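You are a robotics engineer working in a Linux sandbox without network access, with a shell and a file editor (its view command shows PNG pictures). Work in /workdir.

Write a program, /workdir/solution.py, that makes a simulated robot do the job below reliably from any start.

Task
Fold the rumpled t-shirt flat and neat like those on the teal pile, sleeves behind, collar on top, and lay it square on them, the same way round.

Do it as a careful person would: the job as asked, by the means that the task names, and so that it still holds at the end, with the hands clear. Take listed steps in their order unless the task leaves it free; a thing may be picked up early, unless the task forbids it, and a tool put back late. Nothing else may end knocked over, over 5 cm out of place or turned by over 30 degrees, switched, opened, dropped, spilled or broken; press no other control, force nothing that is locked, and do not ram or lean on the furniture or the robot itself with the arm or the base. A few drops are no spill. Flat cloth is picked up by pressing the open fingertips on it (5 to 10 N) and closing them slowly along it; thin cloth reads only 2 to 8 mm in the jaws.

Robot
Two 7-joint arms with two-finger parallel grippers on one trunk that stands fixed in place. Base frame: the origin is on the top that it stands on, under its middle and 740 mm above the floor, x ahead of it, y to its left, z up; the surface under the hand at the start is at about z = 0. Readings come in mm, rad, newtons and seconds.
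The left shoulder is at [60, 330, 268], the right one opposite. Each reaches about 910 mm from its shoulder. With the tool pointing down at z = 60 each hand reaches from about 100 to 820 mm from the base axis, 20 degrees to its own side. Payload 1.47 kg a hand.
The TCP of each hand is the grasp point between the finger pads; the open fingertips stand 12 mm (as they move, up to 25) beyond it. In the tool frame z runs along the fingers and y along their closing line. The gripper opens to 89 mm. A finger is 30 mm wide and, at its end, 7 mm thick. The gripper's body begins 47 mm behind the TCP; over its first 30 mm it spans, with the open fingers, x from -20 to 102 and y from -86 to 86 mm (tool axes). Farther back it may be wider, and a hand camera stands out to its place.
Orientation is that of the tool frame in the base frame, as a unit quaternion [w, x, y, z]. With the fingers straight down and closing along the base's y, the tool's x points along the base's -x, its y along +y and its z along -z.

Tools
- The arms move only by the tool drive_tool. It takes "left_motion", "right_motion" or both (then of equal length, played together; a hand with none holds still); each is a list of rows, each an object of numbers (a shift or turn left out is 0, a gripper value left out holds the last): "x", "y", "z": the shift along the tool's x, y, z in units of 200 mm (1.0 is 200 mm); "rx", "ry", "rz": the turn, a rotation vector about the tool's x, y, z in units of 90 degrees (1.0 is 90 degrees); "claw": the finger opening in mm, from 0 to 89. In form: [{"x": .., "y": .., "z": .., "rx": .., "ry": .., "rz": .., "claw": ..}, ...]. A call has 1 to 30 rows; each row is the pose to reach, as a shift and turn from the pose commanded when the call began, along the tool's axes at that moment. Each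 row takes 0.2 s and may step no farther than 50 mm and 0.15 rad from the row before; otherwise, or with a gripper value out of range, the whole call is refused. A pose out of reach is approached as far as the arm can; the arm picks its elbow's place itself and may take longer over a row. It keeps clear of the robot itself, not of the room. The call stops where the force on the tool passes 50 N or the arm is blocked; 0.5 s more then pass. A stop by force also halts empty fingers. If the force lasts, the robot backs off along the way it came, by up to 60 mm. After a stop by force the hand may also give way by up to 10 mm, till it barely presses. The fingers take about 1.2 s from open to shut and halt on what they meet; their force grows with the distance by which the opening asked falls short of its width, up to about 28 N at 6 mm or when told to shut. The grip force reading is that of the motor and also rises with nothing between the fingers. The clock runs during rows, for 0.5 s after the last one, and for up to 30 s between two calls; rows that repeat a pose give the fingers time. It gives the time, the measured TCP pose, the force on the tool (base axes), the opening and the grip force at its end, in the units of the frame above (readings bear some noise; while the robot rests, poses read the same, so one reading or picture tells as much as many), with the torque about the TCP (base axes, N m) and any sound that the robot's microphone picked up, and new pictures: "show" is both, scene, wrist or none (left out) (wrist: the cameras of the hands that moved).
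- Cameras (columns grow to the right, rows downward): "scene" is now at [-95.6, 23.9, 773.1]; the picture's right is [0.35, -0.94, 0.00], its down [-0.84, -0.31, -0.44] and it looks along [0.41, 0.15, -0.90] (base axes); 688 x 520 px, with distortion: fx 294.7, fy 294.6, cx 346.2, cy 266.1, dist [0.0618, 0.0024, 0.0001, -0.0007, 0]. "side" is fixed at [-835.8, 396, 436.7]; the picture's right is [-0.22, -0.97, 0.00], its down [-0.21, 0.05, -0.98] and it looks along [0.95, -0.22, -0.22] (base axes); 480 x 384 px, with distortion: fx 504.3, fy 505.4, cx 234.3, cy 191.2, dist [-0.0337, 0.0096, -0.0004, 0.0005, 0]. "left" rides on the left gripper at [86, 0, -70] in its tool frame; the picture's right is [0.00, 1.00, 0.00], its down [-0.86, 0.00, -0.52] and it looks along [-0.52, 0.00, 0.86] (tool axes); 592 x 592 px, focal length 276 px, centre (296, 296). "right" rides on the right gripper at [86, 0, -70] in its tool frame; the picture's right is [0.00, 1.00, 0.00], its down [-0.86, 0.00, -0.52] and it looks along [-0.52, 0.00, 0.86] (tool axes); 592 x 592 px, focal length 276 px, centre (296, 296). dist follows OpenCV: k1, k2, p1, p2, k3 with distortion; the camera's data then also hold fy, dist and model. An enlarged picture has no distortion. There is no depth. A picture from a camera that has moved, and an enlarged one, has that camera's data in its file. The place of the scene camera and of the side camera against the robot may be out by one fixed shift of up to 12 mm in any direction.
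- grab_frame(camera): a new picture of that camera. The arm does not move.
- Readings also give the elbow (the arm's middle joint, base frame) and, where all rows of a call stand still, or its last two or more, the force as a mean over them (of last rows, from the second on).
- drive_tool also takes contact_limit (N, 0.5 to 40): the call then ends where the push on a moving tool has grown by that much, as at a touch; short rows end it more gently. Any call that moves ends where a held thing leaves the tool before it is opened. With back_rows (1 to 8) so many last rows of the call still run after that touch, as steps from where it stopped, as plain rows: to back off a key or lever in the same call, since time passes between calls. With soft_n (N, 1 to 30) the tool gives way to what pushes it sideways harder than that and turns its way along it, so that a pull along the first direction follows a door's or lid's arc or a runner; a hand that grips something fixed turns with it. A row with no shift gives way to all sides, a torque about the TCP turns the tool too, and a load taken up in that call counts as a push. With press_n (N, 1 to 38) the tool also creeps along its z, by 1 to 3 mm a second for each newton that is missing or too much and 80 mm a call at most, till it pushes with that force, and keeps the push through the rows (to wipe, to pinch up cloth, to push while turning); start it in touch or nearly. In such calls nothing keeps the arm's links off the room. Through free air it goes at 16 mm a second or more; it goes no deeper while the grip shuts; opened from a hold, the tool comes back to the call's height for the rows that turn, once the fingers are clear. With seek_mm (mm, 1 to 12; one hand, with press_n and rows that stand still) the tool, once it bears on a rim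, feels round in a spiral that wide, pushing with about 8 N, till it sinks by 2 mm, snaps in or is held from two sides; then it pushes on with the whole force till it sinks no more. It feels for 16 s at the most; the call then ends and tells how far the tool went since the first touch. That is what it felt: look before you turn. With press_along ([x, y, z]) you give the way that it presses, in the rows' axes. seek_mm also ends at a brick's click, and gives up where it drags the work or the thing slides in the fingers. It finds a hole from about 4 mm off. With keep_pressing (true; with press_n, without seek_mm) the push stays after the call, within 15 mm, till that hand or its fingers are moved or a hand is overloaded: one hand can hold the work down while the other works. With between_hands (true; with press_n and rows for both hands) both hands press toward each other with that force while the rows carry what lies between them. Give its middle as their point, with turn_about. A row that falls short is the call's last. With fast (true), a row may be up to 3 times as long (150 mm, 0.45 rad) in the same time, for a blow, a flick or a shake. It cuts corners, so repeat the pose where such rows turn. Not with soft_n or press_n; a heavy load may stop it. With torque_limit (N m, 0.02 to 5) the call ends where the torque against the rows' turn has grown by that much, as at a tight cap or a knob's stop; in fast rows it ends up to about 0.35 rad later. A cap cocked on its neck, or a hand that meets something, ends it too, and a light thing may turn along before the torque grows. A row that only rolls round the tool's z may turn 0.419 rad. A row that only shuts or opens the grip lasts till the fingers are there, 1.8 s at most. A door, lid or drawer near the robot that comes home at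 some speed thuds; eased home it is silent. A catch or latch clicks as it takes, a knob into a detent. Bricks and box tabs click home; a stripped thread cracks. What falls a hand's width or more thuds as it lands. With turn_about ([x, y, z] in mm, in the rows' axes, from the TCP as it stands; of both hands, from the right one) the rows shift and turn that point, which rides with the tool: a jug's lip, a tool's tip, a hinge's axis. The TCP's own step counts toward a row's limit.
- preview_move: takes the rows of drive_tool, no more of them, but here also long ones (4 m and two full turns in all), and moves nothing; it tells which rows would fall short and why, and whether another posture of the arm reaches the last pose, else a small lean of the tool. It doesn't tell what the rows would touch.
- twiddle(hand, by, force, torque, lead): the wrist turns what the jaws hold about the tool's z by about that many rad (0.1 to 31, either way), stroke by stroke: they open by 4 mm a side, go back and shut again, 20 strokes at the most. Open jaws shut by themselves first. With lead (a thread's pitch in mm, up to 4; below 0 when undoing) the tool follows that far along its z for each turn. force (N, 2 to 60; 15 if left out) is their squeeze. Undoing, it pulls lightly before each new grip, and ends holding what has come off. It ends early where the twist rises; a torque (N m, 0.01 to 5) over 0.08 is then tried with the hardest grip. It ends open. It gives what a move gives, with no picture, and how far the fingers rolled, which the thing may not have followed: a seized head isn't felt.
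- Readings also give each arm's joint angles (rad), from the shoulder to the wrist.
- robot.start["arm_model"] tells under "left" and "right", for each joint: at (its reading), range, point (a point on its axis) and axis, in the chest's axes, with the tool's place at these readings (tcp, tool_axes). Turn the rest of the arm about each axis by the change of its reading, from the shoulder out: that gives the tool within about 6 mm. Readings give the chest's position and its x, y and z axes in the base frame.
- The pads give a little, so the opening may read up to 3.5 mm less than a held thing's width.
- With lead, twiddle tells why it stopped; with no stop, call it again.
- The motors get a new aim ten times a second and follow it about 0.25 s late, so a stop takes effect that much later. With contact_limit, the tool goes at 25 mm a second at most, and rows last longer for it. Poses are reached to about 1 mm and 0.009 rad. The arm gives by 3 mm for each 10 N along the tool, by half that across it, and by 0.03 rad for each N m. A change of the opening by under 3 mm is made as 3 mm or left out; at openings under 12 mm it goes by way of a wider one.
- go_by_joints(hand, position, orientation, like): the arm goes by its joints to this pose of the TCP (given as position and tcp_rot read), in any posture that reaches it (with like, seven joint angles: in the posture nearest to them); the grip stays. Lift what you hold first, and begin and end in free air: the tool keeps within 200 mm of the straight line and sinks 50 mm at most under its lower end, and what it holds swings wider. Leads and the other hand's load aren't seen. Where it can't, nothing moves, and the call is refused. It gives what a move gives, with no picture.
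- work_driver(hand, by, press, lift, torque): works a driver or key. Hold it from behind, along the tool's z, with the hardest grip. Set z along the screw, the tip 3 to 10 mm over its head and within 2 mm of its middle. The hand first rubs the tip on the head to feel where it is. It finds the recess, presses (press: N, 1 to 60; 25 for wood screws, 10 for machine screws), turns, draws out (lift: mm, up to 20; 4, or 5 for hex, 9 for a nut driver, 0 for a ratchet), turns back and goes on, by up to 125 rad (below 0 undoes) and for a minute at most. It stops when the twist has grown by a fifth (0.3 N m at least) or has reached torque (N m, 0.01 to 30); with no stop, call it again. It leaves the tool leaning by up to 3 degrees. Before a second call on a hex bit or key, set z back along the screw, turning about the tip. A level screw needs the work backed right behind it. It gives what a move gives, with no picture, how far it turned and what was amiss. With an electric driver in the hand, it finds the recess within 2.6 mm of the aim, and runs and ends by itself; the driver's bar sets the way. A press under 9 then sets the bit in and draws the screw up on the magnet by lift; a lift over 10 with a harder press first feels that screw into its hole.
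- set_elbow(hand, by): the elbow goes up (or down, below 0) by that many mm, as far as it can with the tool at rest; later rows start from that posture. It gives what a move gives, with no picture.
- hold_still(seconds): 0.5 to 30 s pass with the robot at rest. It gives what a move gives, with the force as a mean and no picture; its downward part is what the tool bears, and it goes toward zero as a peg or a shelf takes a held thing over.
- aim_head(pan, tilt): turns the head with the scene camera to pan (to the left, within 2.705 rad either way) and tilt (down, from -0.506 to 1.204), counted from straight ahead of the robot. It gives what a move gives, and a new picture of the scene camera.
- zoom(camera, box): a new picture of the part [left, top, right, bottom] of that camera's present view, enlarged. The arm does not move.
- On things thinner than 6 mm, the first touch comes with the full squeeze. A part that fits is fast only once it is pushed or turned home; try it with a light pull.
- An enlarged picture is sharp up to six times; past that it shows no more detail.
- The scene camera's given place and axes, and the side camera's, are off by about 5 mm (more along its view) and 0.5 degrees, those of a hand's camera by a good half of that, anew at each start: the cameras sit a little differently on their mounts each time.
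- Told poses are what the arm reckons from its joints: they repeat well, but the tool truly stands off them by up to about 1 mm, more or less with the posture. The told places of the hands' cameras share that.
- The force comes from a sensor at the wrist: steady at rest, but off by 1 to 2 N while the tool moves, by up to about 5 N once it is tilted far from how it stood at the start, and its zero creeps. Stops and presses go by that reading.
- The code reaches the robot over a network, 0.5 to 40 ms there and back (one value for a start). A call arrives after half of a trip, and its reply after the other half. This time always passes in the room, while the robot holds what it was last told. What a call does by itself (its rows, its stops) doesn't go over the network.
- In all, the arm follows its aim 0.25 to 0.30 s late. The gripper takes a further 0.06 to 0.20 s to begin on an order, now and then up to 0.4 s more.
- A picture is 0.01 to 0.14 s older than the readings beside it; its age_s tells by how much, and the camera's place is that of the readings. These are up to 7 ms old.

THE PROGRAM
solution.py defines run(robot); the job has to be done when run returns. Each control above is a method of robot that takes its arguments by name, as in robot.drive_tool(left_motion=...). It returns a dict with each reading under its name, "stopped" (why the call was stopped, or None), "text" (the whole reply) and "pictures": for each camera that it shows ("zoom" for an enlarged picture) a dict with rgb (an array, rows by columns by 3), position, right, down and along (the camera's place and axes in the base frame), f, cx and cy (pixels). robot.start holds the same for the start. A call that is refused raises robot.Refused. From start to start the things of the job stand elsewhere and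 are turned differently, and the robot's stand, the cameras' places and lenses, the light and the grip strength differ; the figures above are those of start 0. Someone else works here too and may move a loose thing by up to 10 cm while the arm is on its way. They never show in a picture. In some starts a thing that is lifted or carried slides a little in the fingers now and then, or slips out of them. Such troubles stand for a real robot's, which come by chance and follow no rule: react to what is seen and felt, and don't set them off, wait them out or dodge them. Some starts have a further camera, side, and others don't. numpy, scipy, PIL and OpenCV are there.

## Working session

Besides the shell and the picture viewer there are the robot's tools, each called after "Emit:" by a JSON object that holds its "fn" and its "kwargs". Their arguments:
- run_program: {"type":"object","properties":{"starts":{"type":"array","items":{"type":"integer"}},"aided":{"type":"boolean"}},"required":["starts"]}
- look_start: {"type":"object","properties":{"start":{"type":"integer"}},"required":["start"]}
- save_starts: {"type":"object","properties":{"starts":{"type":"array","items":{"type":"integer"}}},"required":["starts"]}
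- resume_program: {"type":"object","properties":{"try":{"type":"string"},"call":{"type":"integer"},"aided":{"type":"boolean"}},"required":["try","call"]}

Start 0 reads:
t: 0.0
left_position: [345.6, 368.7, 343.6]
left_tcp_rot: [0.0, 0.0, 1.0, -0.001]
left_contact_force: [0.0, 0.0, 0.0]
left_torque: [0.0, 0.0, 0.0]
left_opening: 88.7
left_finger_force: 0.0
left_joint angles: [-0.822, -0.745, 0.445, 2.262, 0.298, 1.574, 2.658]
left_elbow: [-35.0, 194.9, 515.1]
right_position: [500.0, 4.2, 336.2]
right_tcp_rot: [0.0, 0.0, 1.0, 0.0]
right_contact_force: [0.0, 0.0, 0.0]
right_torque: [0.0, 0.0, 0.0]
right_opening: 88.7
right_finger_force: 0.0
right_joint angles: [0.431, 0.278, 0.271, 1.391, -0.073, 1.484, -2.445]
right_elbow: [170.9, -264.0, 535.8]
chest position: [0.1, -0.0, 268.0]
chest axes: [[1.0, -0.0002, 0.0], [0.0002, 1.0, 0.0], [0.0, 0.0, 1.0]]
head pan, tilt: [0.356, 1.117]
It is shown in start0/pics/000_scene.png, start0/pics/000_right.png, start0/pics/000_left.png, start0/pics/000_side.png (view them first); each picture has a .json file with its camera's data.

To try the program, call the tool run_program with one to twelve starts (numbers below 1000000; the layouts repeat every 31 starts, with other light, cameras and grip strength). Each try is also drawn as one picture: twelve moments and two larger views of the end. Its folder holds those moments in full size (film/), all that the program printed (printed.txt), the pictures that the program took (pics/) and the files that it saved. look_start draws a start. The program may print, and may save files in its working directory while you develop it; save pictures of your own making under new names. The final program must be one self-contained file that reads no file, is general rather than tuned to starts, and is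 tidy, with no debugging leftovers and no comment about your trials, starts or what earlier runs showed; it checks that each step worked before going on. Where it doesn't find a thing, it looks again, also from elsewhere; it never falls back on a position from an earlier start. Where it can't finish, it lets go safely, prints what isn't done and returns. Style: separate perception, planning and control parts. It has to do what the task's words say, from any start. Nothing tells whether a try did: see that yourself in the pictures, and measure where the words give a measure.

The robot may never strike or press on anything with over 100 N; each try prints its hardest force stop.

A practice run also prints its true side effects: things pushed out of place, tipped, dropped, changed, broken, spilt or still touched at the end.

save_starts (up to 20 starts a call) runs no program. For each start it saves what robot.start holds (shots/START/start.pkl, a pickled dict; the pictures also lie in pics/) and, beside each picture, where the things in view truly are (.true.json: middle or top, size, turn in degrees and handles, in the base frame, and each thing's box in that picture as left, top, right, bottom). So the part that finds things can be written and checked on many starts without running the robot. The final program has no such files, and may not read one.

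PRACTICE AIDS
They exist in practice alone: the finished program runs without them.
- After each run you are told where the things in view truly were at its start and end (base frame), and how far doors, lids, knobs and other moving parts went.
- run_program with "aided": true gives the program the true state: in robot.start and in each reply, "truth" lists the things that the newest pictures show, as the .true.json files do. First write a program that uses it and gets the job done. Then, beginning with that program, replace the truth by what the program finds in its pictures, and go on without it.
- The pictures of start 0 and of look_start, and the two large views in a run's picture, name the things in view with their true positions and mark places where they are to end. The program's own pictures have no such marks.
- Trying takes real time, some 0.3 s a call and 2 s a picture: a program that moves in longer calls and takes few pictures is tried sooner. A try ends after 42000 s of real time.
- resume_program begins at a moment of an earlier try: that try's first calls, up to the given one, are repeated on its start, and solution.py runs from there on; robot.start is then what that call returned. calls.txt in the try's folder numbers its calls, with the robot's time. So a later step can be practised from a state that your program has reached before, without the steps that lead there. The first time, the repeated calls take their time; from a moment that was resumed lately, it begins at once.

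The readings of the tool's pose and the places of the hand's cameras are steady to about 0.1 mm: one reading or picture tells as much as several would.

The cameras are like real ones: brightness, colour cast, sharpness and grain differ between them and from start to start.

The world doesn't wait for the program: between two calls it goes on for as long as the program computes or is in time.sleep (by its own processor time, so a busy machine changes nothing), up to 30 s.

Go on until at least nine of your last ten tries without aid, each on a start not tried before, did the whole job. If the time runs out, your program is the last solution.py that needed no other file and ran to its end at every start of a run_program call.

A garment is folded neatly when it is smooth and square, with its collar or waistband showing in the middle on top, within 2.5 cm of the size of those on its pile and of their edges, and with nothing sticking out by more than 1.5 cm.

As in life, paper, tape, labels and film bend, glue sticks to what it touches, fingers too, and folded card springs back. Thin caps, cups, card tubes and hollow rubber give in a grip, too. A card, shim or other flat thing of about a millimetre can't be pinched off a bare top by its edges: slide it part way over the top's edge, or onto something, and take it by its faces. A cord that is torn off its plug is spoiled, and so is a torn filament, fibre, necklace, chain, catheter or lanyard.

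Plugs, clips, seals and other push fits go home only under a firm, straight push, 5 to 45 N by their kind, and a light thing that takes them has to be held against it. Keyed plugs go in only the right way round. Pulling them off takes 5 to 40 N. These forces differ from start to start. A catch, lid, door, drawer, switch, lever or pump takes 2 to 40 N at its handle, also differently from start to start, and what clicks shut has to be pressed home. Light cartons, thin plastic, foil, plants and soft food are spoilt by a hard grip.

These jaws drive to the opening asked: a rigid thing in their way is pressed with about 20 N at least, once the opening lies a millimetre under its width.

```bash
cd /workdir; ls -laR . | head -50; cat start0/pics/*.json; nproc; free -g; python3 -V; pip list 2>/dev/null
```

```text
.:
total 16
drwxr-xr-x  4 agent agent 4096 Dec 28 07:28 .
drwxr-xr-x 22 root  root  4096 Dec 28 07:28 ..
drwxr-xr-x  2 agent agent 4096 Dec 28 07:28 pics
drwxr-xr-x  3 agent agent 4096 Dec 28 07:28 start0

./pics:
total 8
drwxr-xr-x 2 agent agent 4096 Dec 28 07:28 .
drwxr-xr-x 4 agent agent 4096 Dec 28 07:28 ..

./start0:
total 12
drwxr-xr-x 3 agent agent 4096 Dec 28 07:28 .
drwxr-xr-x 4 agent agent 4096 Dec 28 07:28 ..
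drwxr-xr-x 2 agent agent 4096 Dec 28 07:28 pics

./start0/pics:
total 1444
drwxr-xr-x 2 agent agent   4096 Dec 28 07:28 .
drwxr-xr-x 3 agent agent   4096 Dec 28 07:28 ..
-rw-r--r-- 1 agent agent    193 Jan  1  1970 000_left.json
-rw-r--r-- 1 agent agent 414465 Jan  1  1970 000_left.png
-rw-r--r-- 1 agent agent    190 Jan  1  1970 000_right.json
-rw-r--r-- 1 agent agent 347346 Jan  1  1970 000_right.png
-rw-r--r-- 1 agent agent    271 Jan  1  1970 000_scene.json
-rw-r--r-- 1 agent agent 436079 Jan  1  1970 000_scene.png
-rw-r--r-- 1 agent agent    275 Jan  1  1970 000_side.json
-rw-r--r-- 1 agent agent 246139 Jan  1  1970 000_side.png
{"position": [259.5, 370.3, 414.4], "right": [0.0005, 1.0, -0.0012], "down": [0.8562, 0.0002, 0.5167], "along": [0.5167, -0.0012, -0.8562], "f": 275.6, "cx": 296.0, "cy": 296.0, "age_s": 0.103}{"position": [413.4, 3.6, 405.5], "right": [0.0001, 1.0, 0.0008], "down": [0.8558, -0.0005, 0.5172], "along": [0.5172, 0.0007, -0.8558], "f": 275.6, "cx": 296.0, "cy": 296.0, "age_s": 0.099}{"position": [-95.6, 23.9, 773.1], "right": [0.3477, -0.9376, 0.0], "down": [-0.843, -0.3126, -0.4378], "along": [0.4104, 0.1522, -0.8991], "f": 294.7, "cx": 346.2, "cy": 266.1, "fy": 294.6, "dist": [0.0618, 0.0024, 0.0001, -0.0007, 0], "model": "radial", "age_s": 0.112}{"position": [-835.8, 396.0, 436.7], "right": [-0.2234, -0.9747, 0.0], "down": [-0.2127, 0.0488, -0.9759], "along": [0.9512, -0.218, -0.2182], "f": 504.3, "cx": 234.3, "cy": 191.2, "fy": 505.4, "dist": [-0.0337, 0.0096, -0.0004, 0.0005, 0], "model": "radial", "age_s": 0.103}2
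               total        used        free      shared  buff/cache   available
Mem:               3           0           3           0           0           3
Swap:              0           0           0
Python 3.13.15
```

View /workdir/start0/pics/000_scene.png

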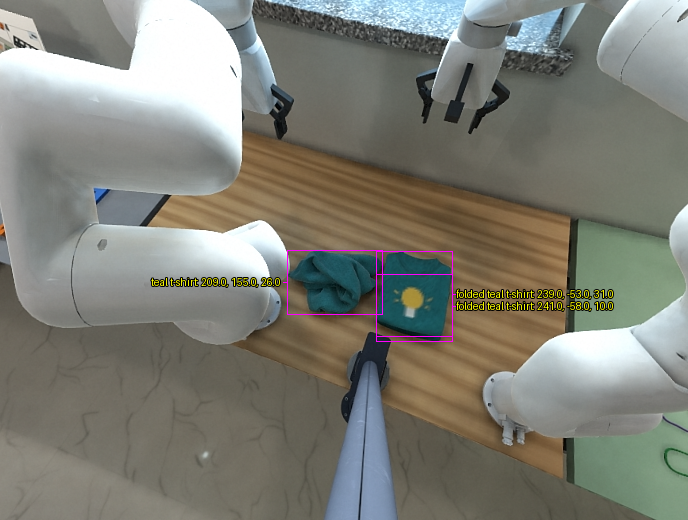

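View /workdir/start0/pics/000_right.png

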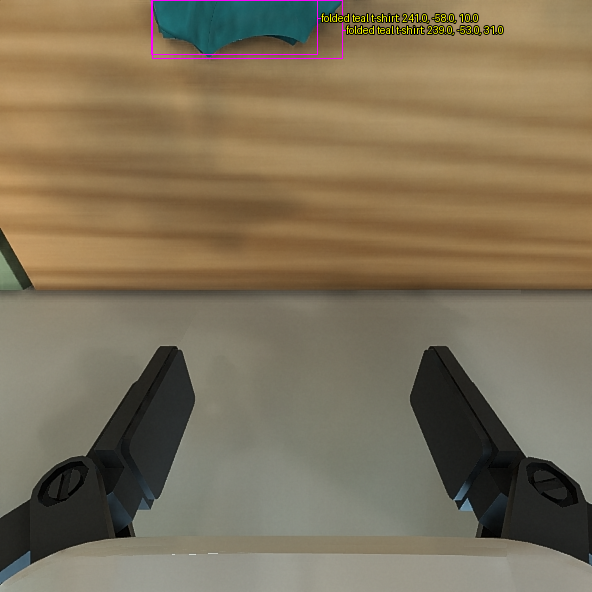

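View /workdir/start0/pics/000_left.png

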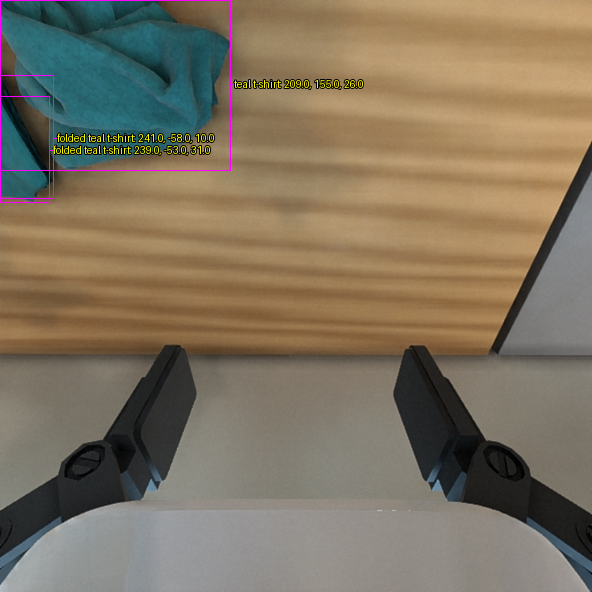

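View /workdir/start0/pics/000_side.png

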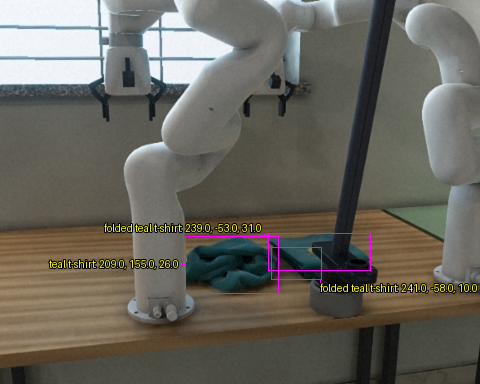

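Emit:
{"fn": "save_starts", "kwargs": {"starts": [0,1,2,3,4,5,6,7,8,9,10,11,12,13,14,15,16,17,18,19]}}

```text
shots/0: start.pkl, pics/000_scene.true.json, pics/000_right.true.json, pics/000_left.true.json, pics/000_side.true.json
shots/1: start.pkl, pics/000_scene.true.json, pics/000_right.true.json, pics/000_left.true.json, pics/000_side.true.json
shots/2: start.pkl, pics/000_scene.true.json, pics/000_right.true.json, pics/000_left.true.json, pics/000_side.true.json
shots/3: start.pkl, pics/000_scene.true.json, pics/000_right.true.json, pics/000_left.true.json, pics/000_side.true.json
shots/4: start.pkl, pics/000_scene.true.json, pics/000_right.true.json, pics/000_left.true.json, pics/000_side.true.json
shots/5: start.pkl, pics/000_scene.true.json, pics/000_right.true.json, pics/000_left.true.json, pics/000_side.true.json
shots/6: start.pkl, pics/000_scene.true.json, pics/000_right.true.json, pics/000_left.true.json, pics/000_side.true.json
shots/7: start.pkl, pics/000_scene.true.json, pics/000_right.true.json, pics/000_left.true.json, pics/000_side.true.json
shots/8: start.pkl, pics/000_scene.true.json, pics/000_right.true.json, pics/000_left.true.json, pics/000_side.true.json
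shots/9: start.pkl, pics/000_scene.true.json, pics/000_right.true.json, pics/000_left.true.json, pics/000_side.true.json
shots/10: start.pkl, pics/000_scene.true.json, pics/000_right.true.json, pics/000_left.true.json, pics/000_side.true.json
shots/11: start.pkl, pics/000_scene.true.json, pics/000_right.true.json, pics/000_left.true.json, pics/000_side.true.json
shots/12: start.pkl, pics/000_scene.true.json, pics/000_right.true.json, pics/000_left.true.json, pics/000_side.true.json
shots/13: start.pkl, pics/000_scene.true.json, pics/000_right.true.json, pics/000_left.true.json, pics/000_side.true.json
shots/14: start.pkl, pics/000_scene.true.json, pics/000_right.true.json, pics/000_left.true.json, pics/000_side.true.json
shots/15: start.pkl, pics/000_scene.true.json, pics/000_right.true.json, pics/000_left.true.json, pics/000_side.true.json
shots/16: start.pkl, pics/000_scene.true.json, pics/000_right.true.json, pics/000_left.true.json, pics/000_side.true.json
shots/17: start.pkl, pics/000_scene.true.json, pics/000_right.true.json, pics/000_left.true.json, pics/000_side.true.json
shots/18: start.pkl, pics/000_scene.true.json, pics/000_right.true.json, pics/000_left.true.json, pics/000_side.true.json
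shots/19: start.pkl, pics/000_scene.true.json, pics/000_right.true.json, pics/000_left.true.json, pics/000_side.true.json
```

Emit:
{"fn": "look_start", "kwargs": {"start": 1}}

```text
t: 0.0
left_position: [375.4, 111.2, 304.4]
left_tcp_rot: [0.0, 0.0, 1.0, 0.0]
left_contact_force: [0.0, 0.0, 0.0]
left_torque: [0.0, 0.0, 0.0]
left_opening: 88.7
left_finger_force: 0.1
left_joint angles: [1.045, -0.351, -0.374, 2.149, -0.129, 1.323, -2.417]
left_elbow: [49.0, 387.2, 560.0]
right_position: [437.7, -229.1, 328.8]
right_tcp_rot: [0.0, 0.0, 1.0, 0.0]
right_contact_force: [0.0, 0.0, 0.0]
right_torque: [0.0, 0.0, 0.0]
right_opening: 88.7
right_finger_force: 0.1
right_joint angles: [1.646, -0.726, -0.977, 2.016, -0.583, 1.583, -2.342]
right_elbow: [116.1, -499.0, 507.0]
chest position: [-0.1, -0.1, 268.0]
chest axes: [[1.0, -0.0002, 0.0], [0.0002, 1.0, 0.0], [0.0, 0.0, 1.0]]
head pan, tilt: [-0.122, 1.223]
pictures: runs/002_start1/pics/000_scene.png, runs/002_start1/pics/000_right.png, runs/002_start1/pics/000_left.png, runs/002_start1/pics/000_side.png
```

Emit:
{"fn": "save_starts", "kwargs": {"starts": [20,21,22,23,24,25,26,27,28,29,30,31,32,33,34,35,36,37,38,39]}}

```text
shots/20: start.pkl, pics/000_scene.true.json, pics/000_right.true.json, pics/000_left.true.json, pics/000_side.true.json
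shots/21: start.pkl, pics/000_scene.true.json, pics/000_right.true.json, pics/000_left.true.json, pics/000_side.true.json
shots/22: start.pkl, pics/000_scene.true.json, pics/000_right.true.json, pics/000_left.true.json, pics/000_side.true.json
shots/23: start.pkl, pics/000_scene.true.json, pics/000_right.true.json, pics/000_left.true.json, pics/000_side.true.json
shots/24: start.pkl, pics/000_scene.true.json, pics/000_right.true.json, pics/000_left.true.json, pics/000_side.true.json
shots/25: start.pkl, pics/000_scene.true.json, pics/000_right.true.json, pics/000_left.true.json, pics/000_side.true.json
shots/26: start.pkl, pics/000_scene.true.json, pics/000_right.true.json, pics/000_left.true.json, pics/000_side.true.json
shots/27: start.pkl, pics/000_scene.true.json, pics/000_right.true.json, pics/000_left.true.json, pics/000_side.true.json
shots/28: start.pkl, pics/000_scene.true.json, pics/000_right.true.json, pics/000_left.true.json, pics/000_side.true.json
shots/29: start.pkl, pics/000_scene.true.json, pics/000_right.true.json, pics/000_left.true.json, pics/000_side.true.json
shots/30: start.pkl, pics/000_scene.true.json, pics/000_right.true.json, pics/000_left.true.json, pics/000_side.true.json
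shots/31: start.pkl, pics/000_scene.true.json, pics/000_right.true.json, pics/000_left.true.json, pics/000_side.true.json
shots/32: start.pkl, pics/000_scene.true.json, pics/000_right.true.json, pics/000_left.true.json, pics/000_side.true.json
shots/33: start.pkl, pics/000_scene.true.json, pics/000_right.true.json, pics/000_left.true.json, pics/000_side.true.json
shots/34: start.pkl, pics/000_scene.true.json, pics/000_right.true.json, pics/000_left.true.json, pics/000_side.true.json
shots/35: start.pkl, pics/000_scene.true.json, pics/000_right.true.json, pics/000_left.true.json, pics/000_side.true.json
shots/36: start.pkl, pics/000_scene.true.json, pics/000_right.true.json, pics/000_left.true.json, pics/000_side.true.json
shots/37: start.pkl, pics/000_scene.true.json, pics/000_right.true.json, pics/000_left.true.json, pics/000_side.true.json
shots/38: start.pkl, pics/000_scene.true.json, pics/000_right.true.json, pics/000_left.true.json, pics/000_side.true.json
shots/39: start.pkl, pics/000_scene.true.json, pics/000_right.true.json, pics/000_left.true.json, pics/000_side.true.json
```

```bash
cd /workdir; cat shots/0/pics/000_scene.true.json; echo; python3 -c "
import pickle
d=pickle.load(open('shots/0/start.pkl','rb'))
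for k,v in d.items():
    if k=='pictures':
        for c,p in v.items(): print(c,{a:(b if a!='rgb' else b.shape) for a,b in p.items()})
    else: print(k,':',v)
"; python3 -c "
import numpy,scipy,cv2,PIL; print(numpy.__version__,scipy.__version__,cv2.__version__,PIL.__version__)"; which gcc g++ cc clang; python3 -c "import importlib.metadata as m; print([d.name for d in m.distributions()])"
```

```text
{"time_s": 0.0, "things": [{"name": "teal t-shirt", "centre": [209.0, 155.0, 26.0], "corners": [[305.0, 60.0, 7.0], [246.0, 263.0, 8.0], [98.0, 194.0, 5.0], [144.0, 78.0, 31.0]], "top_z": 73.0, "own_corners": [[226.0, 147.0, 1.0], [194.0, 206.0, 1.0], [173.0, 243.0, 5.0], [273.0, 79.0, 1.0]], "lies_open": 0.24, "neck": [212.0, 270.0, 1.0], "box": [287, 250, 382, 314]}, {"name": "folded teal t-shirt", "centre": [239.0, -53.0, 31.0], "size": [189.0, 229.0, 21.0], "yaw": -84.0, "tilt": 0, "foot_top_z": [21.0, 42.0], "box": [376, 251, 452, 336]}, {"name": "folded teal t-shirt", "centre": [241.0, -58.0, 10.0], "size": [189.0, 229.0, 21.0], "yaw": -87.0, "tilt": 0, "foot_top_z": [-2.0, 22.0], "box": [376, 274, 452, 341]}]}
stopped : None
text : t: 0.0
left_position: [345.6, 368.7, 343.6]
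left_tcp_rot: [0.0, 0.0, 1.0, -0.001]
left_contact_force: [0.0, 0.0, 0.0]
left_torque: [0.0, 0.0, 0.0]
left_opening: 88.7
left_finger_force: 0.0
left_joint angles: [-0.822, -0.745, 0.445, 2.262, 0.298, 1.574, 2.658]
left_elbow: [-35.0, 194.9, 515.1]
right_position: [500.0, 4.2, 336.2]
right_tcp_rot: [0.0, 0.0, 1.0, 0.0]
right_contact_force: [0.0, 0.0, 0.0]
right_torque: [0.0, 0.0, 0.0]
right_opening: 88.7
right_finger_force: 0.0
right_joint angles: [0.431, 0.278, 0.271, 1.391, -0.073, 1.484, -2.445]
right_elbow: [170.9, -264.0, 535.8]
chest position: [0.1, -0.0, 268.0]
chest axes: [[1.0, -0.0002, 0.0], [0.0002, 1.0, 0.0], [0.0, 0.0, 1.0]]
head pan, tilt: [0.356, 1.117]
t : 0.0
left_position : [345.6, 368.7, 343.6]
left_tcp_rot : [0.0, 0.0, 1.0, -0.001]
left_contact_force : [0.0, 0.0, 0.0]
left_torque : [0.0, 0.0, 0.0]
left_opening : 88.7
left_finger_force : 0.0
left_joint angles : [-0.822, -0.745, 0.445, 2.262, 0.298, 1.574, 2.658]
left_elbow : [-35.0, 194.9, 515.1]
right_position : [500.0, 4.2, 336.2]
right_tcp_rot : [0.0, 0.0, 1.0, 0.0]
right_contact_force : [0.0, 0.0, 0.0]
right_torque : [0.0, 0.0, 0.0]
right_opening : 88.7
right_finger_force : 0.0
right_joint angles : [0.431, 0.278, 0.271, 1.391, -0.073, 1.484, -2.445]
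right_elbow : [170.9, -264.0, 535.8]
chest position : [0.1, -0.0, 268.0]
chest axes : [[1.0, -0.0002, 0.0], [0.0002, 1.0, 0.0], [0.0, 0.0, 1.0]]
head pan, tilt : [0.356, 1.117]
scene {'position': array([-95.6,  23.9, 773.1]), 'right': array([ 0.3477, -0.9376,  0.    ]), 'down': array([-0.843 , -0.3126, -0.4378]), 'along': array([ 0.4104,  0.1522, -0.8991]), 'f': 294.7, 'cx': 346.2, 'cy': 266.1, 'fy': 294.6, 'dist': array([ 0.0618,  0.0024,  0.0001, -0.0007,  0.    ]), 'model': 'radial', 'age_s': 0.112, 'rgb': (520, 688, 3)}
right {'position': array([413.4,   3.6, 405.5]), 'right': array([1.e-04, 1.e+00, 8.e-04]), 'down': array([ 8.558e-01, -5.000e-04,  5.172e-01]), 'along': array([ 5.172e-01,  7.000e-04, -8.558e-01]), 'f': 275.6, 'cx': 296.0, 'cy': 296.0, 'age_s': 0.099, 'rgb': (592, 592, 3)}
left {'position': array([259.5, 370.3, 414.4]), 'right': array([ 5.0e-04,  1.0e+00, -1.2e-03]), 'down': array([8.562e-01, 2.000e-04, 5.167e-01]), 'along': array([ 0.5167, -0.0012, -0.8562]), 'f': 275.6, 'cx': 296.0, 'cy': 296.0, 'age_s': 0.103, 'rgb': (592, 592, 3)}
side {'position': array([-835.8,  396. ,  436.7]), 'right': array([-0.2234, -0.9747,  0.    ]), 'down': array([-0.2127,  0.0488, -0.9759]), 'along': array([ 0.9512, -0.218 , -0.2182]), 'f': 504.3, 'cx': 234.3, 'cy': 191.2, 'fy': 505.4, 'dist': array([-0.0337,  0.0096, -0.0004,  0.0005,  0.    ]), 'model': 'radial', 'age_s': 0.103, 'rgb': (384, 480, 3)}
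arm_model : {'left': {'at': [-0.82222, -0.74526, 0.44541, 2.2623, 0.29758, 1.57481, 2.65744], 'range': [[-3.05433, 3.05433], [-2.02458, 2.05949], [-3.05433, 3.05433], [-0.05236, 3.15905], [-3.05433, 3.05433], [-1.65806, 3.10669], [-3.05433, 3.05433]], 'point': [[60.0, 330.0, 0.0], [60.0, 330.0, 0.0], [-75.2, 184.4, 215.4], [-35.0, 194.5, 247.5], [278.6, 333.8, 322.5], [278.6, 333.8, 322.5], [345.8, 369.0, 225.4]], 'axis': [[0.0, 0.0, -1.0], [-0.7327, 0.6806, 0.0], [0.4615, 0.4969, -0.7349], [-0.4457, 0.8462, 0.2921], [-0.8851, -0.4653, -0.0027], [-0.4653, 0.8851, -0.0011], [0.0007, 0.0017, 1.0]], 'slides': [False, False, False, False, False, False, False], 'tcp': [345.7, 368.7, 75.6], 'tool_axes': [[-1.0, 0.0002, 0.0007], [0.0002, 1.0, -0.0017], [-0.0007, -0.0017, -1.0]]}, 'right': {'at': [0.4304, 0.27751, 0.26983, 1.39015, -0.07261, 1.48336, -2.44556], 'range': [[-3.05433, 3.05433], [-2.02458, 2.05949], [-3.05433, 3.05433], [-0.05236, 3.15905], [-3.05433, 3.05433], [-1.65806, 3.10669], [-3.05433, 3.05433]], 'point': [[60.0, -330.0, 0.0], [60.0, -330.0, 0.0], [133.0, -296.5, 281.8], [171.3, -263.5, 268.0], [441.8, -44.5, 315.2], [441.8, -44.5, 315.2], [500.1, 4.3, 218.2]], 'axis': [[0.0, 0.0, 1.0], [-0.4173, 0.9088, 0.0], [0.249, 0.1143, 0.9617], [-0.6352, 0.7689, 0.073], [0.764, 0.6394, -0.087], [-0.6418, 0.7669, 0.0007], [-0.0002, 0.0007, -1.0]], 'slides': [False, False, False, False, False, False, False], 'tcp': [500.0, 4.4, 68.4], 'tool_axes': [[-1.0, -0.0007, 0.0002], [-0.0007, 1.0, 0.0007], [-0.0002, 0.0007, -1.0]]}}
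2.3.5 1.16.1 4.12.0 12.3.0
['opencv-python-headless', 'PyOpenGL', 'scipy', 'pillow', 'fsspec', 'numpy', 'absl-py', 'glfw', 'mujoco', 'etils', 'typing_extensions', 'importlib_resources', 'zipp']which: no gcc in (/usr/local/sbin:/usr/local/bin:/usr/sbin:/usr/bin:/sbin:/bin)
which: no g++ in (/usr/local/sbin:/usr/local/bin:/usr/sbin:/usr/bin:/sbin:/bin)
which: no cc in (/usr/local/sbin:/usr/local/bin:/usr/sbin:/usr/bin:/sbin:/bin)
which: no clang in (/usr/local/sbin:/usr/local/bin:/usr/sbin:/usr/bin:/sbin:/bin)
```

```bash
cd /workdir; mkdir -p tools view; python3 -c "
import json,pickle
for s in range(40):
    t=json.load(open(f'shots/{s}/pics/000_scene.true.json'))['things']
    d=pickle.load(open(f'shots/{s}/start.pkl','rb'))
    print(s,[ (x['name'],x['centre'],x.get('size'),x.get('yaw'),x.get('lies_open')) for x in t], list(d['pictures'].keys()), d['arm_model']['left']['point'][0], d['chest position'])
"
cat > tools/mont.py <<'E'
import sys,cv2,numpy as np
def mont(ims,cols,w=None,labels=None):
    if w is None: w=ims[0].shape[1]
    h=int(w*ims[0].shape[0]/ims[0].shape[1])
    out=np.zeros((((len(ims)+cols-1)//cols)*h,cols*w,3),np.uint8)
    for i,im in enumerate(ims):
        s=min(w/im.shape[1],h/im.shape[0])
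        r=cv2.resize(im,(int(im.shape[1]*s),int(im.shape[0]*s)),interpolation=cv2.INTER_AREA if s<1 else cv2.INTER_CUBIC)
        if r.ndim==2: r=cv2.cvtColor(r,cv2.COLOR_GRAY2BGR)
        if labels: 
            cv2.putText(r,str(labels[i]),(4,16),0,0.5,(0,0,0),3);cv2.putText(r,str(labels[i]),(4,16),0,0.5,(0,255,255),1)
        y,x=(i//cols)*h,(i%cols)*w
        out[y:y+r.shape[0],x:x+r.shape[1]]=r
    return out
if __name__=='__main__':
    out,cols,w=sys.argv[1],int(sys.argv[2]),int(sys.argv[3])
    fs=sys.argv[4:]
    cv2.imwrite(out,mont([cv2.imread(f) for f in fs],cols,w,['/'.join(f.split('/')[-3:]).replace('/pics','')[-34:-4] for f in fs]))
E
python3 tools/mont.py view/a.png 4 480 $(for i in $(seq 0 15); do echo shots/$i/pics/000_scene.png; done)
python3 tools/mont.py view/b.png 4 480 $(for i in $(seq 16 31); do echo shots/$i/pics/000_scene.png; done)
```

```text
0 [('teal t-shirt', [209.0, 155.0, 26.0], None, None, 0.24), ('folded teal t-shirt', [239.0, -53.0, 31.0], [189.0, 229.0, 21.0], -84.0, None), ('folded teal t-shirt', [241.0, -58.0, 10.0], [189.0, 229.0, 21.0], -87.0, None)] ['scene', 'right', 'left', 'side'] [60.0, 330.0, 0.0] [0.1, -0.0, 268.0]
1 [('teal t-shirt', [169.0, -30.0, 26.0], None, None, 0.24), ('folded teal t-shirt', [290.0, -231.0, 31.0], [189.0, 229.0, 21.0], -88.0, None), ('folded teal t-shirt', [289.0, -239.0, 10.0], [189.0, 229.0, 21.0], -91.0, None)] ['scene', 'right', 'left', 'side'] [60.0, 330.0, 0.0] [-0.1, -0.1, 268.0]
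2 [('teal t-shirt', [298.0, 14.0, 26.0], None, None, 0.24), ('folded teal t-shirt', [318.0, 348.0, 31.0], [189.0, 229.0, 21.0], 90.0, None), ('folded teal t-shirt', [319.0, 357.0, 10.0], [189.0, 229.0, 21.0], 88.0, None)] ['scene', 'right', 'left', 'side'] [60.0, 330.0, 0.0] [-0.2, 0.0, 268.0]
3 [('teal t-shirt', [175.0, -67.0, 26.0], None, None, 0.24), ('folded teal t-shirt', [270.0, 149.0, 31.0], [189.0, 229.0, 21.0], 98.0, None), ('folded teal t-shirt', [268.0, 152.0, 10.0], [189.0, 229.0, 21.0], 95.0, None)] ['scene', 'right', 'left', 'side'] [60.0, 330.0, 0.0] [0.1, 0.2, 268.0]
4 [('teal t-shirt', [231.0, -17.0, 26.0], None, None, 0.24), ('folded teal t-shirt', [285.0, 296.0, 31.0], [189.0, 229.0, 21.0], 84.0, None), ('folded teal t-shirt', [287.0, 309.0, 10.0], [189.0, 229.0, 21.0], 82.0, None)] ['scene', 'right', 'left', 'side'] [60.0, 330.0, 0.0] [0.1, 0.1, 268.0]
5 [('teal t-shirt', [285.0, -142.0, 26.0], None, None, 0.24), ('folded teal t-shirt', [205.0, 143.0, 31.0], [189.0, 229.0, 21.0], 77.0, None), ('folded teal t-shirt', [209.0, 153.0, 10.0], [189.0, 229.0, 21.0], 75.0, None)] ['scene', 'right', 'left', 'side'] [60.0, 330.0, 0.0] [0.1, -0.0, 268.0]
6 [('teal t-shirt', [296.0, -199.0, 26.0], None, None, 0.24), ('folded teal t-shirt', [206.0, 101.0, 31.0], [189.0, 229.0, 21.0], 111.0, None), ('folded teal t-shirt', [204.0, 107.0, 10.0], [189.0, 229.0, 21.0], 108.0, None)] ['scene', 'right', 'left', 'side'] [60.0, 330.0, 0.0] [-0.1, -0.1, 267.9]
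7 [('teal t-shirt', [213.0, 123.0, 26.0], None, None, 0.24), ('folded teal t-shirt', [268.0, -238.0, 31.0], [189.0, 229.0, 21.0], -71.0, None), ('folded teal t-shirt', [271.0, -243.0, 10.0], [189.0, 229.0, 21.0], -74.0, None)] ['scene', 'right', 'left', 'side'] [60.0, 330.0, 0.0] [0.0, 0.0, 268.1]
8 [('teal t-shirt', [344.0, -280.0, 26.0], None, None, 0.24), ('folded teal t-shirt', [229.0, 81.0, 31.0], [189.0, 229.0, 21.0], 65.0, None), ('folded teal t-shirt', [236.0, 83.0, 10.0], [189.0, 229.0, 21.0], 63.0, None)] ['scene', 'right', 'left', 'side'] [60.0, 330.0, 0.0] [0.0, -0.1, 268.0]
9 [('teal t-shirt', [317.0, -289.0, 26.0], None, None, 0.24), ('folded teal t-shirt', [202.0, 82.0, 31.0], [189.0, 229.0, 21.0], 84.0, None), ('folded teal t-shirt', [204.0, 96.0, 10.0], [189.0, 229.0, 21.0], 81.0, None)] ['scene', 'right', 'left', 'side'] [60.0, 330.0, 0.0] [-0.1, -0.1, 268.0]
10 [('teal t-shirt', [306.0, -203.0, 26.0], None, None, 0.24), ('folded teal t-shirt', [185.0, 136.0, 31.0], [189.0, 229.0, 21.0], 93.0, None), ('folded teal t-shirt', [185.0, 144.0, 10.0], [189.0, 229.0, 21.0], 90.0, None)] ['scene', 'right', 'left', 'side'] [60.0, 330.0, 0.0] [0.2, -0.2, 268.1]
11 [('teal t-shirt', [319.0, 130.0, 26.0], None, None, 0.24), ('folded teal t-shirt', [195.0, 499.0, 31.0], [189.0, 229.0, 21.0], 84.0, None), ('folded teal t-shirt', [197.0, 512.0, 10.0], [189.0, 229.0, 21.0], 82.0, None)] ['scene', 'right', 'left', 'side'] [60.0, 330.0, 0.0] [0.2, -0.1, 267.9]
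12 [('teal t-shirt', [271.0, -248.0, 26.0], None, None, 0.24), ('folded teal t-shirt', [249.0, 135.0, 31.0], [189.0, 229.0, 21.0], 62.0, None), ('folded teal t-shirt', [256.0, 136.0, 10.0], [189.0, 229.0, 21.0], 59.0, None)] ['scene', 'right', 'left', 'side'] [60.0, 330.0, 0.0] [-0.1, -0.1, 268.0]
13 [('teal t-shirt', [269.0, 97.0, 26.0], None, None, 0.24), ('folded teal t-shirt', [264.0, 410.0, 31.0], [189.0, 229.0, 21.0], 108.0, None), ('folded teal t-shirt', [262.0, 414.0, 10.0], [189.0, 229.0, 21.0], 105.0, None)] ['scene', 'right', 'left', 'side'] [60.0, 330.0, 0.0] [0.0, 0.1, 268.0]
14 [('teal t-shirt', [283.0, -231.0, 26.0], None, None, 0.24), ('folded teal t-shirt', [226.0, 59.0, 31.0], [189.0, 229.0, 21.0], 69.0, None), ('folded teal t-shirt', [232.0, 62.0, 10.0], [189.0, 229.0, 21.0], 66.0, None)] ['scene', 'right', 'left', 'side'] [60.0, 330.0, 0.0] [-0.2, 0.1, 268.0]
15 [('teal t-shirt', [267.0, -299.0, 26.0], None, None, 0.23), ('folded teal t-shirt', [229.0, 46.0, 31.0], [189.0, 229.0, 21.0], 114.0, None), ('folded teal t-shirt', [227.0, 55.0, 10.0], [189.0, 229.0, 21.0], 112.0, None)] ['scene', 'right', 'left', 'side'] [60.0, 330.0, 0.0] [0.0, -0.2, 268.2]
16 [('teal t-shirt', [334.0, -86.0, 26.0], None, None, 0.24), ('folded teal t-shirt', [259.0, 118.0, 31.0], [189.0, 229.0, 21.0], 120.0, None), ('folded teal t-shirt', [257.0, 129.0, 10.0], [189.0, 229.0, 21.0], 118.0, None)] ['scene', 'right', 'left', 'side'] [60.0, 330.0, 0.0] [0.1, 0.0, 268.0]
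17 [('teal t-shirt', [252.0, -140.0, 26.0], None, None, 0.24), ('folded teal t-shirt', [283.0, 148.0, 31.0], [189.0, 229.0, 21.0], 68.0, None), ('folded teal t-shirt', [288.0, 151.0, 10.0], [189.0, 229.0, 21.0], 66.0, None)] ['scene', 'right', 'left', 'side'] [60.0, 330.0, 0.0] [-0.1, 0.0, 267.9]
18 [('teal t-shirt', [250.0, -252.0, 26.0], None, None, 0.24), ('folded teal t-shirt', [231.0, 139.0, 31.0], [189.0, 229.0, 21.0], 74.0, None), ('folded teal t-shirt', [236.0, 147.0, 10.0], [189.0, 229.0, 21.0], 71.0, None)] ['scene', 'right', 'left', 'side'] [60.0, 330.0, 0.0] [0.1, -0.1, 268.1]
19 [('teal t-shirt', [209.0, 2.0, 26.0], None, None, 0.24), ('folded teal t-shirt', [275.0, -250.0, 31.0], [189.0, 229.0, 21.0], -84.0, None), ('folded teal t-shirt', [277.0, -254.0, 10.0], [189.0, 229.0, 21.0], -86.0, None)] ['scene', 'right', 'left', 'side'] [60.0, 330.0, 0.0] [-0.1, -0.0, 267.8]
20 [('teal t-shirt', [124.0, 135.0, 26.0], None, None, 0.24)] ['scene', 'right', 'left', 'side'] [60.0, 330.0, 0.0] [0.2, -0.3, 268.0]
21 [('teal t-shirt', [257.0, -120.0, 26.0], None, None, 0.24), ('folded teal t-shirt', [225.0, 112.0, 31.0], [189.0, 229.0, 21.0], 93.0, None), ('folded teal t-shirt', [224.0, 119.0, 10.0], [189.0, 229.0, 21.0], 90.0, None)] ['scene', 'right', 'left', 'side'] [60.0, 330.0, 0.0] [-0.0, -0.1, 268.1]
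22 [('teal t-shirt', [196.0, -64.0, 26.0], None, None, 0.24), ('folded teal t-shirt', [285.0, 154.0, 31.0], [189.0, 229.0, 21.0], 88.0, None), ('folded teal t-shirt', [286.0, 165.0, 10.0], [189.0, 229.0, 21.0], 86.0, None)] ['scene', 'right', 'left', 'side'] [60.0, 330.0, 0.0] [0.2, -0.0, 267.9]
23 [('teal t-shirt', [282.0, -309.0, 26.0], None, None, 0.24), ('folded teal t-shirt', [226.0, 33.0, 31.0], [189.0, 229.0, 21.0], 86.0, None), ('folded teal t-shirt', [228.0, 45.0, 10.0], [189.0, 229.0, 21.0], 83.0, None)] ['scene', 'right', 'left', 'side'] [60.0, 330.0, 0.0] [0.1, 0.1, 268.1]
24 [('teal t-shirt', [303.0, -200.0, 26.0], None, None, 0.24), ('folded teal t-shirt', [205.0, 105.0, 31.0], [189.0, 229.0, 21.0], 80.0, None), ('folded teal t-shirt', [208.0, 117.0, 10.0], [189.0, 229.0, 21.0], 77.0, None)] ['scene', 'right', 'left', 'side'] [60.0, 330.0, 0.0] [-0.0, -0.3, 267.9]
25 [('teal t-shirt', [339.0, -126.0, 26.0], None, None, 0.24), ('folded teal t-shirt', [272.0, 210.0, 31.0], [189.0, 229.0, 21.0], 120.0, None), ('folded teal t-shirt', [269.0, 221.0, 10.0], [189.0, 229.0, 21.0], 118.0, None)] ['scene', 'right', 'left', 'side'] [60.0, 330.0, 0.0] [0.0, -0.1, 268.1]
26 [('teal t-shirt', [215.0, 167.0, 26.0], None, None, 0.24), ('folded teal t-shirt', [242.0, -106.0, 31.0], [189.0, 229.0, 21.0], -85.0, None), ('folded teal t-shirt', [244.0, -111.0, 10.0], [189.0, 229.0, 21.0], -88.0, None)] ['scene', 'right', 'left', 'side'] [60.0, 330.0, 0.0] [0.1, -0.0, 267.9]
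27 [('teal t-shirt', [338.0, -203.0, 26.0], None, None, 0.24), ('folded teal t-shirt', [248.0, 76.0, 31.0], [189.0, 229.0, 21.0], 63.0, None), ('folded teal t-shirt', [255.0, 78.0, 10.0], [189.0, 229.0, 21.0], 60.0, None)] ['scene', 'right', 'left', 'side'] [60.0, 330.0, 0.0] [0.2, 0.2, 268.0]
28 [('teal t-shirt', [242.0, 7.0, 26.0], None, None, 0.24), ('folded teal t-shirt', [328.0, 222.0, 31.0], [189.0, 229.0, 21.0], 89.0, None), ('folded teal t-shirt', [330.0, 232.0, 10.0], [189.0, 229.0, 21.0], 86.0, None)] ['scene', 'right', 'left', 'side'] [60.0, 330.0, 0.0] [0.1, -0.1, 268.2]
29 [('teal t-shirt', [257.0, -202.0, 26.0], None, None, 0.24), ('folded teal t-shirt', [240.0, 135.0, 31.0], [189.0, 229.0, 21.0], 103.0, None), ('folded teal t-shirt', [238.0, 137.0, 10.0], [189.0, 229.0, 21.0], 101.0, None)] ['scene', 'right', 'left', 'side'] [60.0, 330.0, 0.0] [-0.1, -0.0, 267.9]
30 [('teal t-shirt', [296.0, 214.0, 26.0], None, None, 0.24), ('folded teal t-shirt', [265.0, 497.0, 31.0], [189.0, 229.0, 21.0], 121.0, None), ('folded teal t-shirt', [263.0, 508.0, 10.0], [189.0, 229.0, 21.0], 119.0, None)] ['scene', 'right', 'left', 'side'] [60.0, 330.0, 0.0] [-0.0, -0.1, 268.0]
31 [('teal t-shirt', [209.0, 155.0, 26.0], None, None, 0.24), ('folded teal t-shirt', [239.0, -53.0, 31.0], [189.0, 229.0, 21.0], -84.0, None), ('folded teal t-shirt', [241.0, -58.0, 10.0], [189.0, 229.0, 21.0], -87.0, None)] ['scene', 'right', 'left', 'side'] [60.0, 330.0, 0.0] [-0.1, 0.0, 268.1]
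32 [('teal t-shirt', [169.0, -30.0, 26.0], None, None, 0.24), ('folded teal t-shirt', [290.0, -231.0, 31.0], [189.0, 229.0, 21.0], -88.0, None), ('folded teal t-shirt', [289.0, -239.0, 10.0], [189.0, 229.0, 21.0], -91.0, None)] ['scene', 'right', 'left', 'side'] [60.0, 330.0, 0.0] [0.1, -0.1, 268.1]
33 [('teal t-shirt', [298.0, 14.0, 26.0], None, None, 0.24), ('folded teal t-shirt', [318.0, 348.0, 31.0], [189.0, 229.0, 21.0], 90.0, None), ('folded teal t-shirt', [320.0, 357.0, 10.0], [189.0, 229.0, 21.0], 88.0, None)] ['scene', 'right', 'left', 'side'] [60.0, 330.0, 0.0] [0.1, -0.1, 267.9]
34 [('teal t-shirt', [175.0, -67.0, 26.0], None, None, 0.24), ('folded teal t-shirt', [270.0, 149.0, 31.0], [189.0, 229.0, 21.0], 98.0, None), ('folded teal t-shirt', [268.0, 152.0, 10.0], [189.0, 229.0, 21.0], 95.0, None)] ['scene', 'right', 'left', 'side'] [60.0, 330.0, 0.0] [0.2, -0.0, 267.9]
35 [('teal t-shirt', [231.0, -17.0, 26.0], None, None, 0.24), ('folded teal t-shirt', [285.0, 296.0, 31.0], [189.0, 229.0, 21.0], 84.0, None), ('folded teal t-shirt', [287.0, 309.0, 10.0], [189.0, 229.0, 21.0], 82.0, None)] ['scene', 'right', 'left', 'side'] [60.0, 330.0, 0.0] [0.0, -0.1, 267.9]
36 [('teal t-shirt', [285.0, -142.0, 26.0], None, None, 0.24), ('folded teal t-shirt', [205.0, 143.0, 31.0], [189.0, 229.0, 21.0], 77.0, None)] ['scene', 'right', 'left', 'side'] [60.0, 330.0, 0.0] [0.1, -0.1, 268.1]
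37 [('teal t-shirt', [296.0, -199.0, 26.0], None, None, 0.24), ('folded teal t-shirt', [206.0, 101.0, 31.0], [189.0, 229.0, 21.0], 111.0, None), ('folded teal t-shirt', [204.0, 107.0, 10.0], [189.0, 229.0, 21.0], 108.0, None)] ['scene', 'right', 'left', 'side'] [60.0, 330.0, 0.0] [0.0, -0.0, 267.9]
38 [('teal t-shirt', [213.0, 123.0, 26.0], None, None, 0.24), ('folded teal t-shirt', [268.0, -238.0, 31.0], [189.0, 229.0, 21.0], -71.0, None), ('folded teal t-shirt', [271.0, -243.0, 10.0], [189.0, 229.0, 21.0], -74.0, None)] ['scene', 'right', 'left', 'side'] [60.0, 330.0, 0.0] [0.1, 0.2, 268.1]
39 [('teal t-shirt', [344.0, -280.0, 26.0], None, None, 0.24), ('folded teal t-shirt', [229.0, 81.0, 31.0], [189.0, 229.0, 21.0], 65.0, None), ('folded teal t-shirt', [236.0, 83.0, 10.0], [189.0, 229.0, 21.0], 63.0, None)] ['scene', 'right', 'left', 'side'] [60.0, 330.0, 0.0] [0.0, 0.0, 267.9]
```

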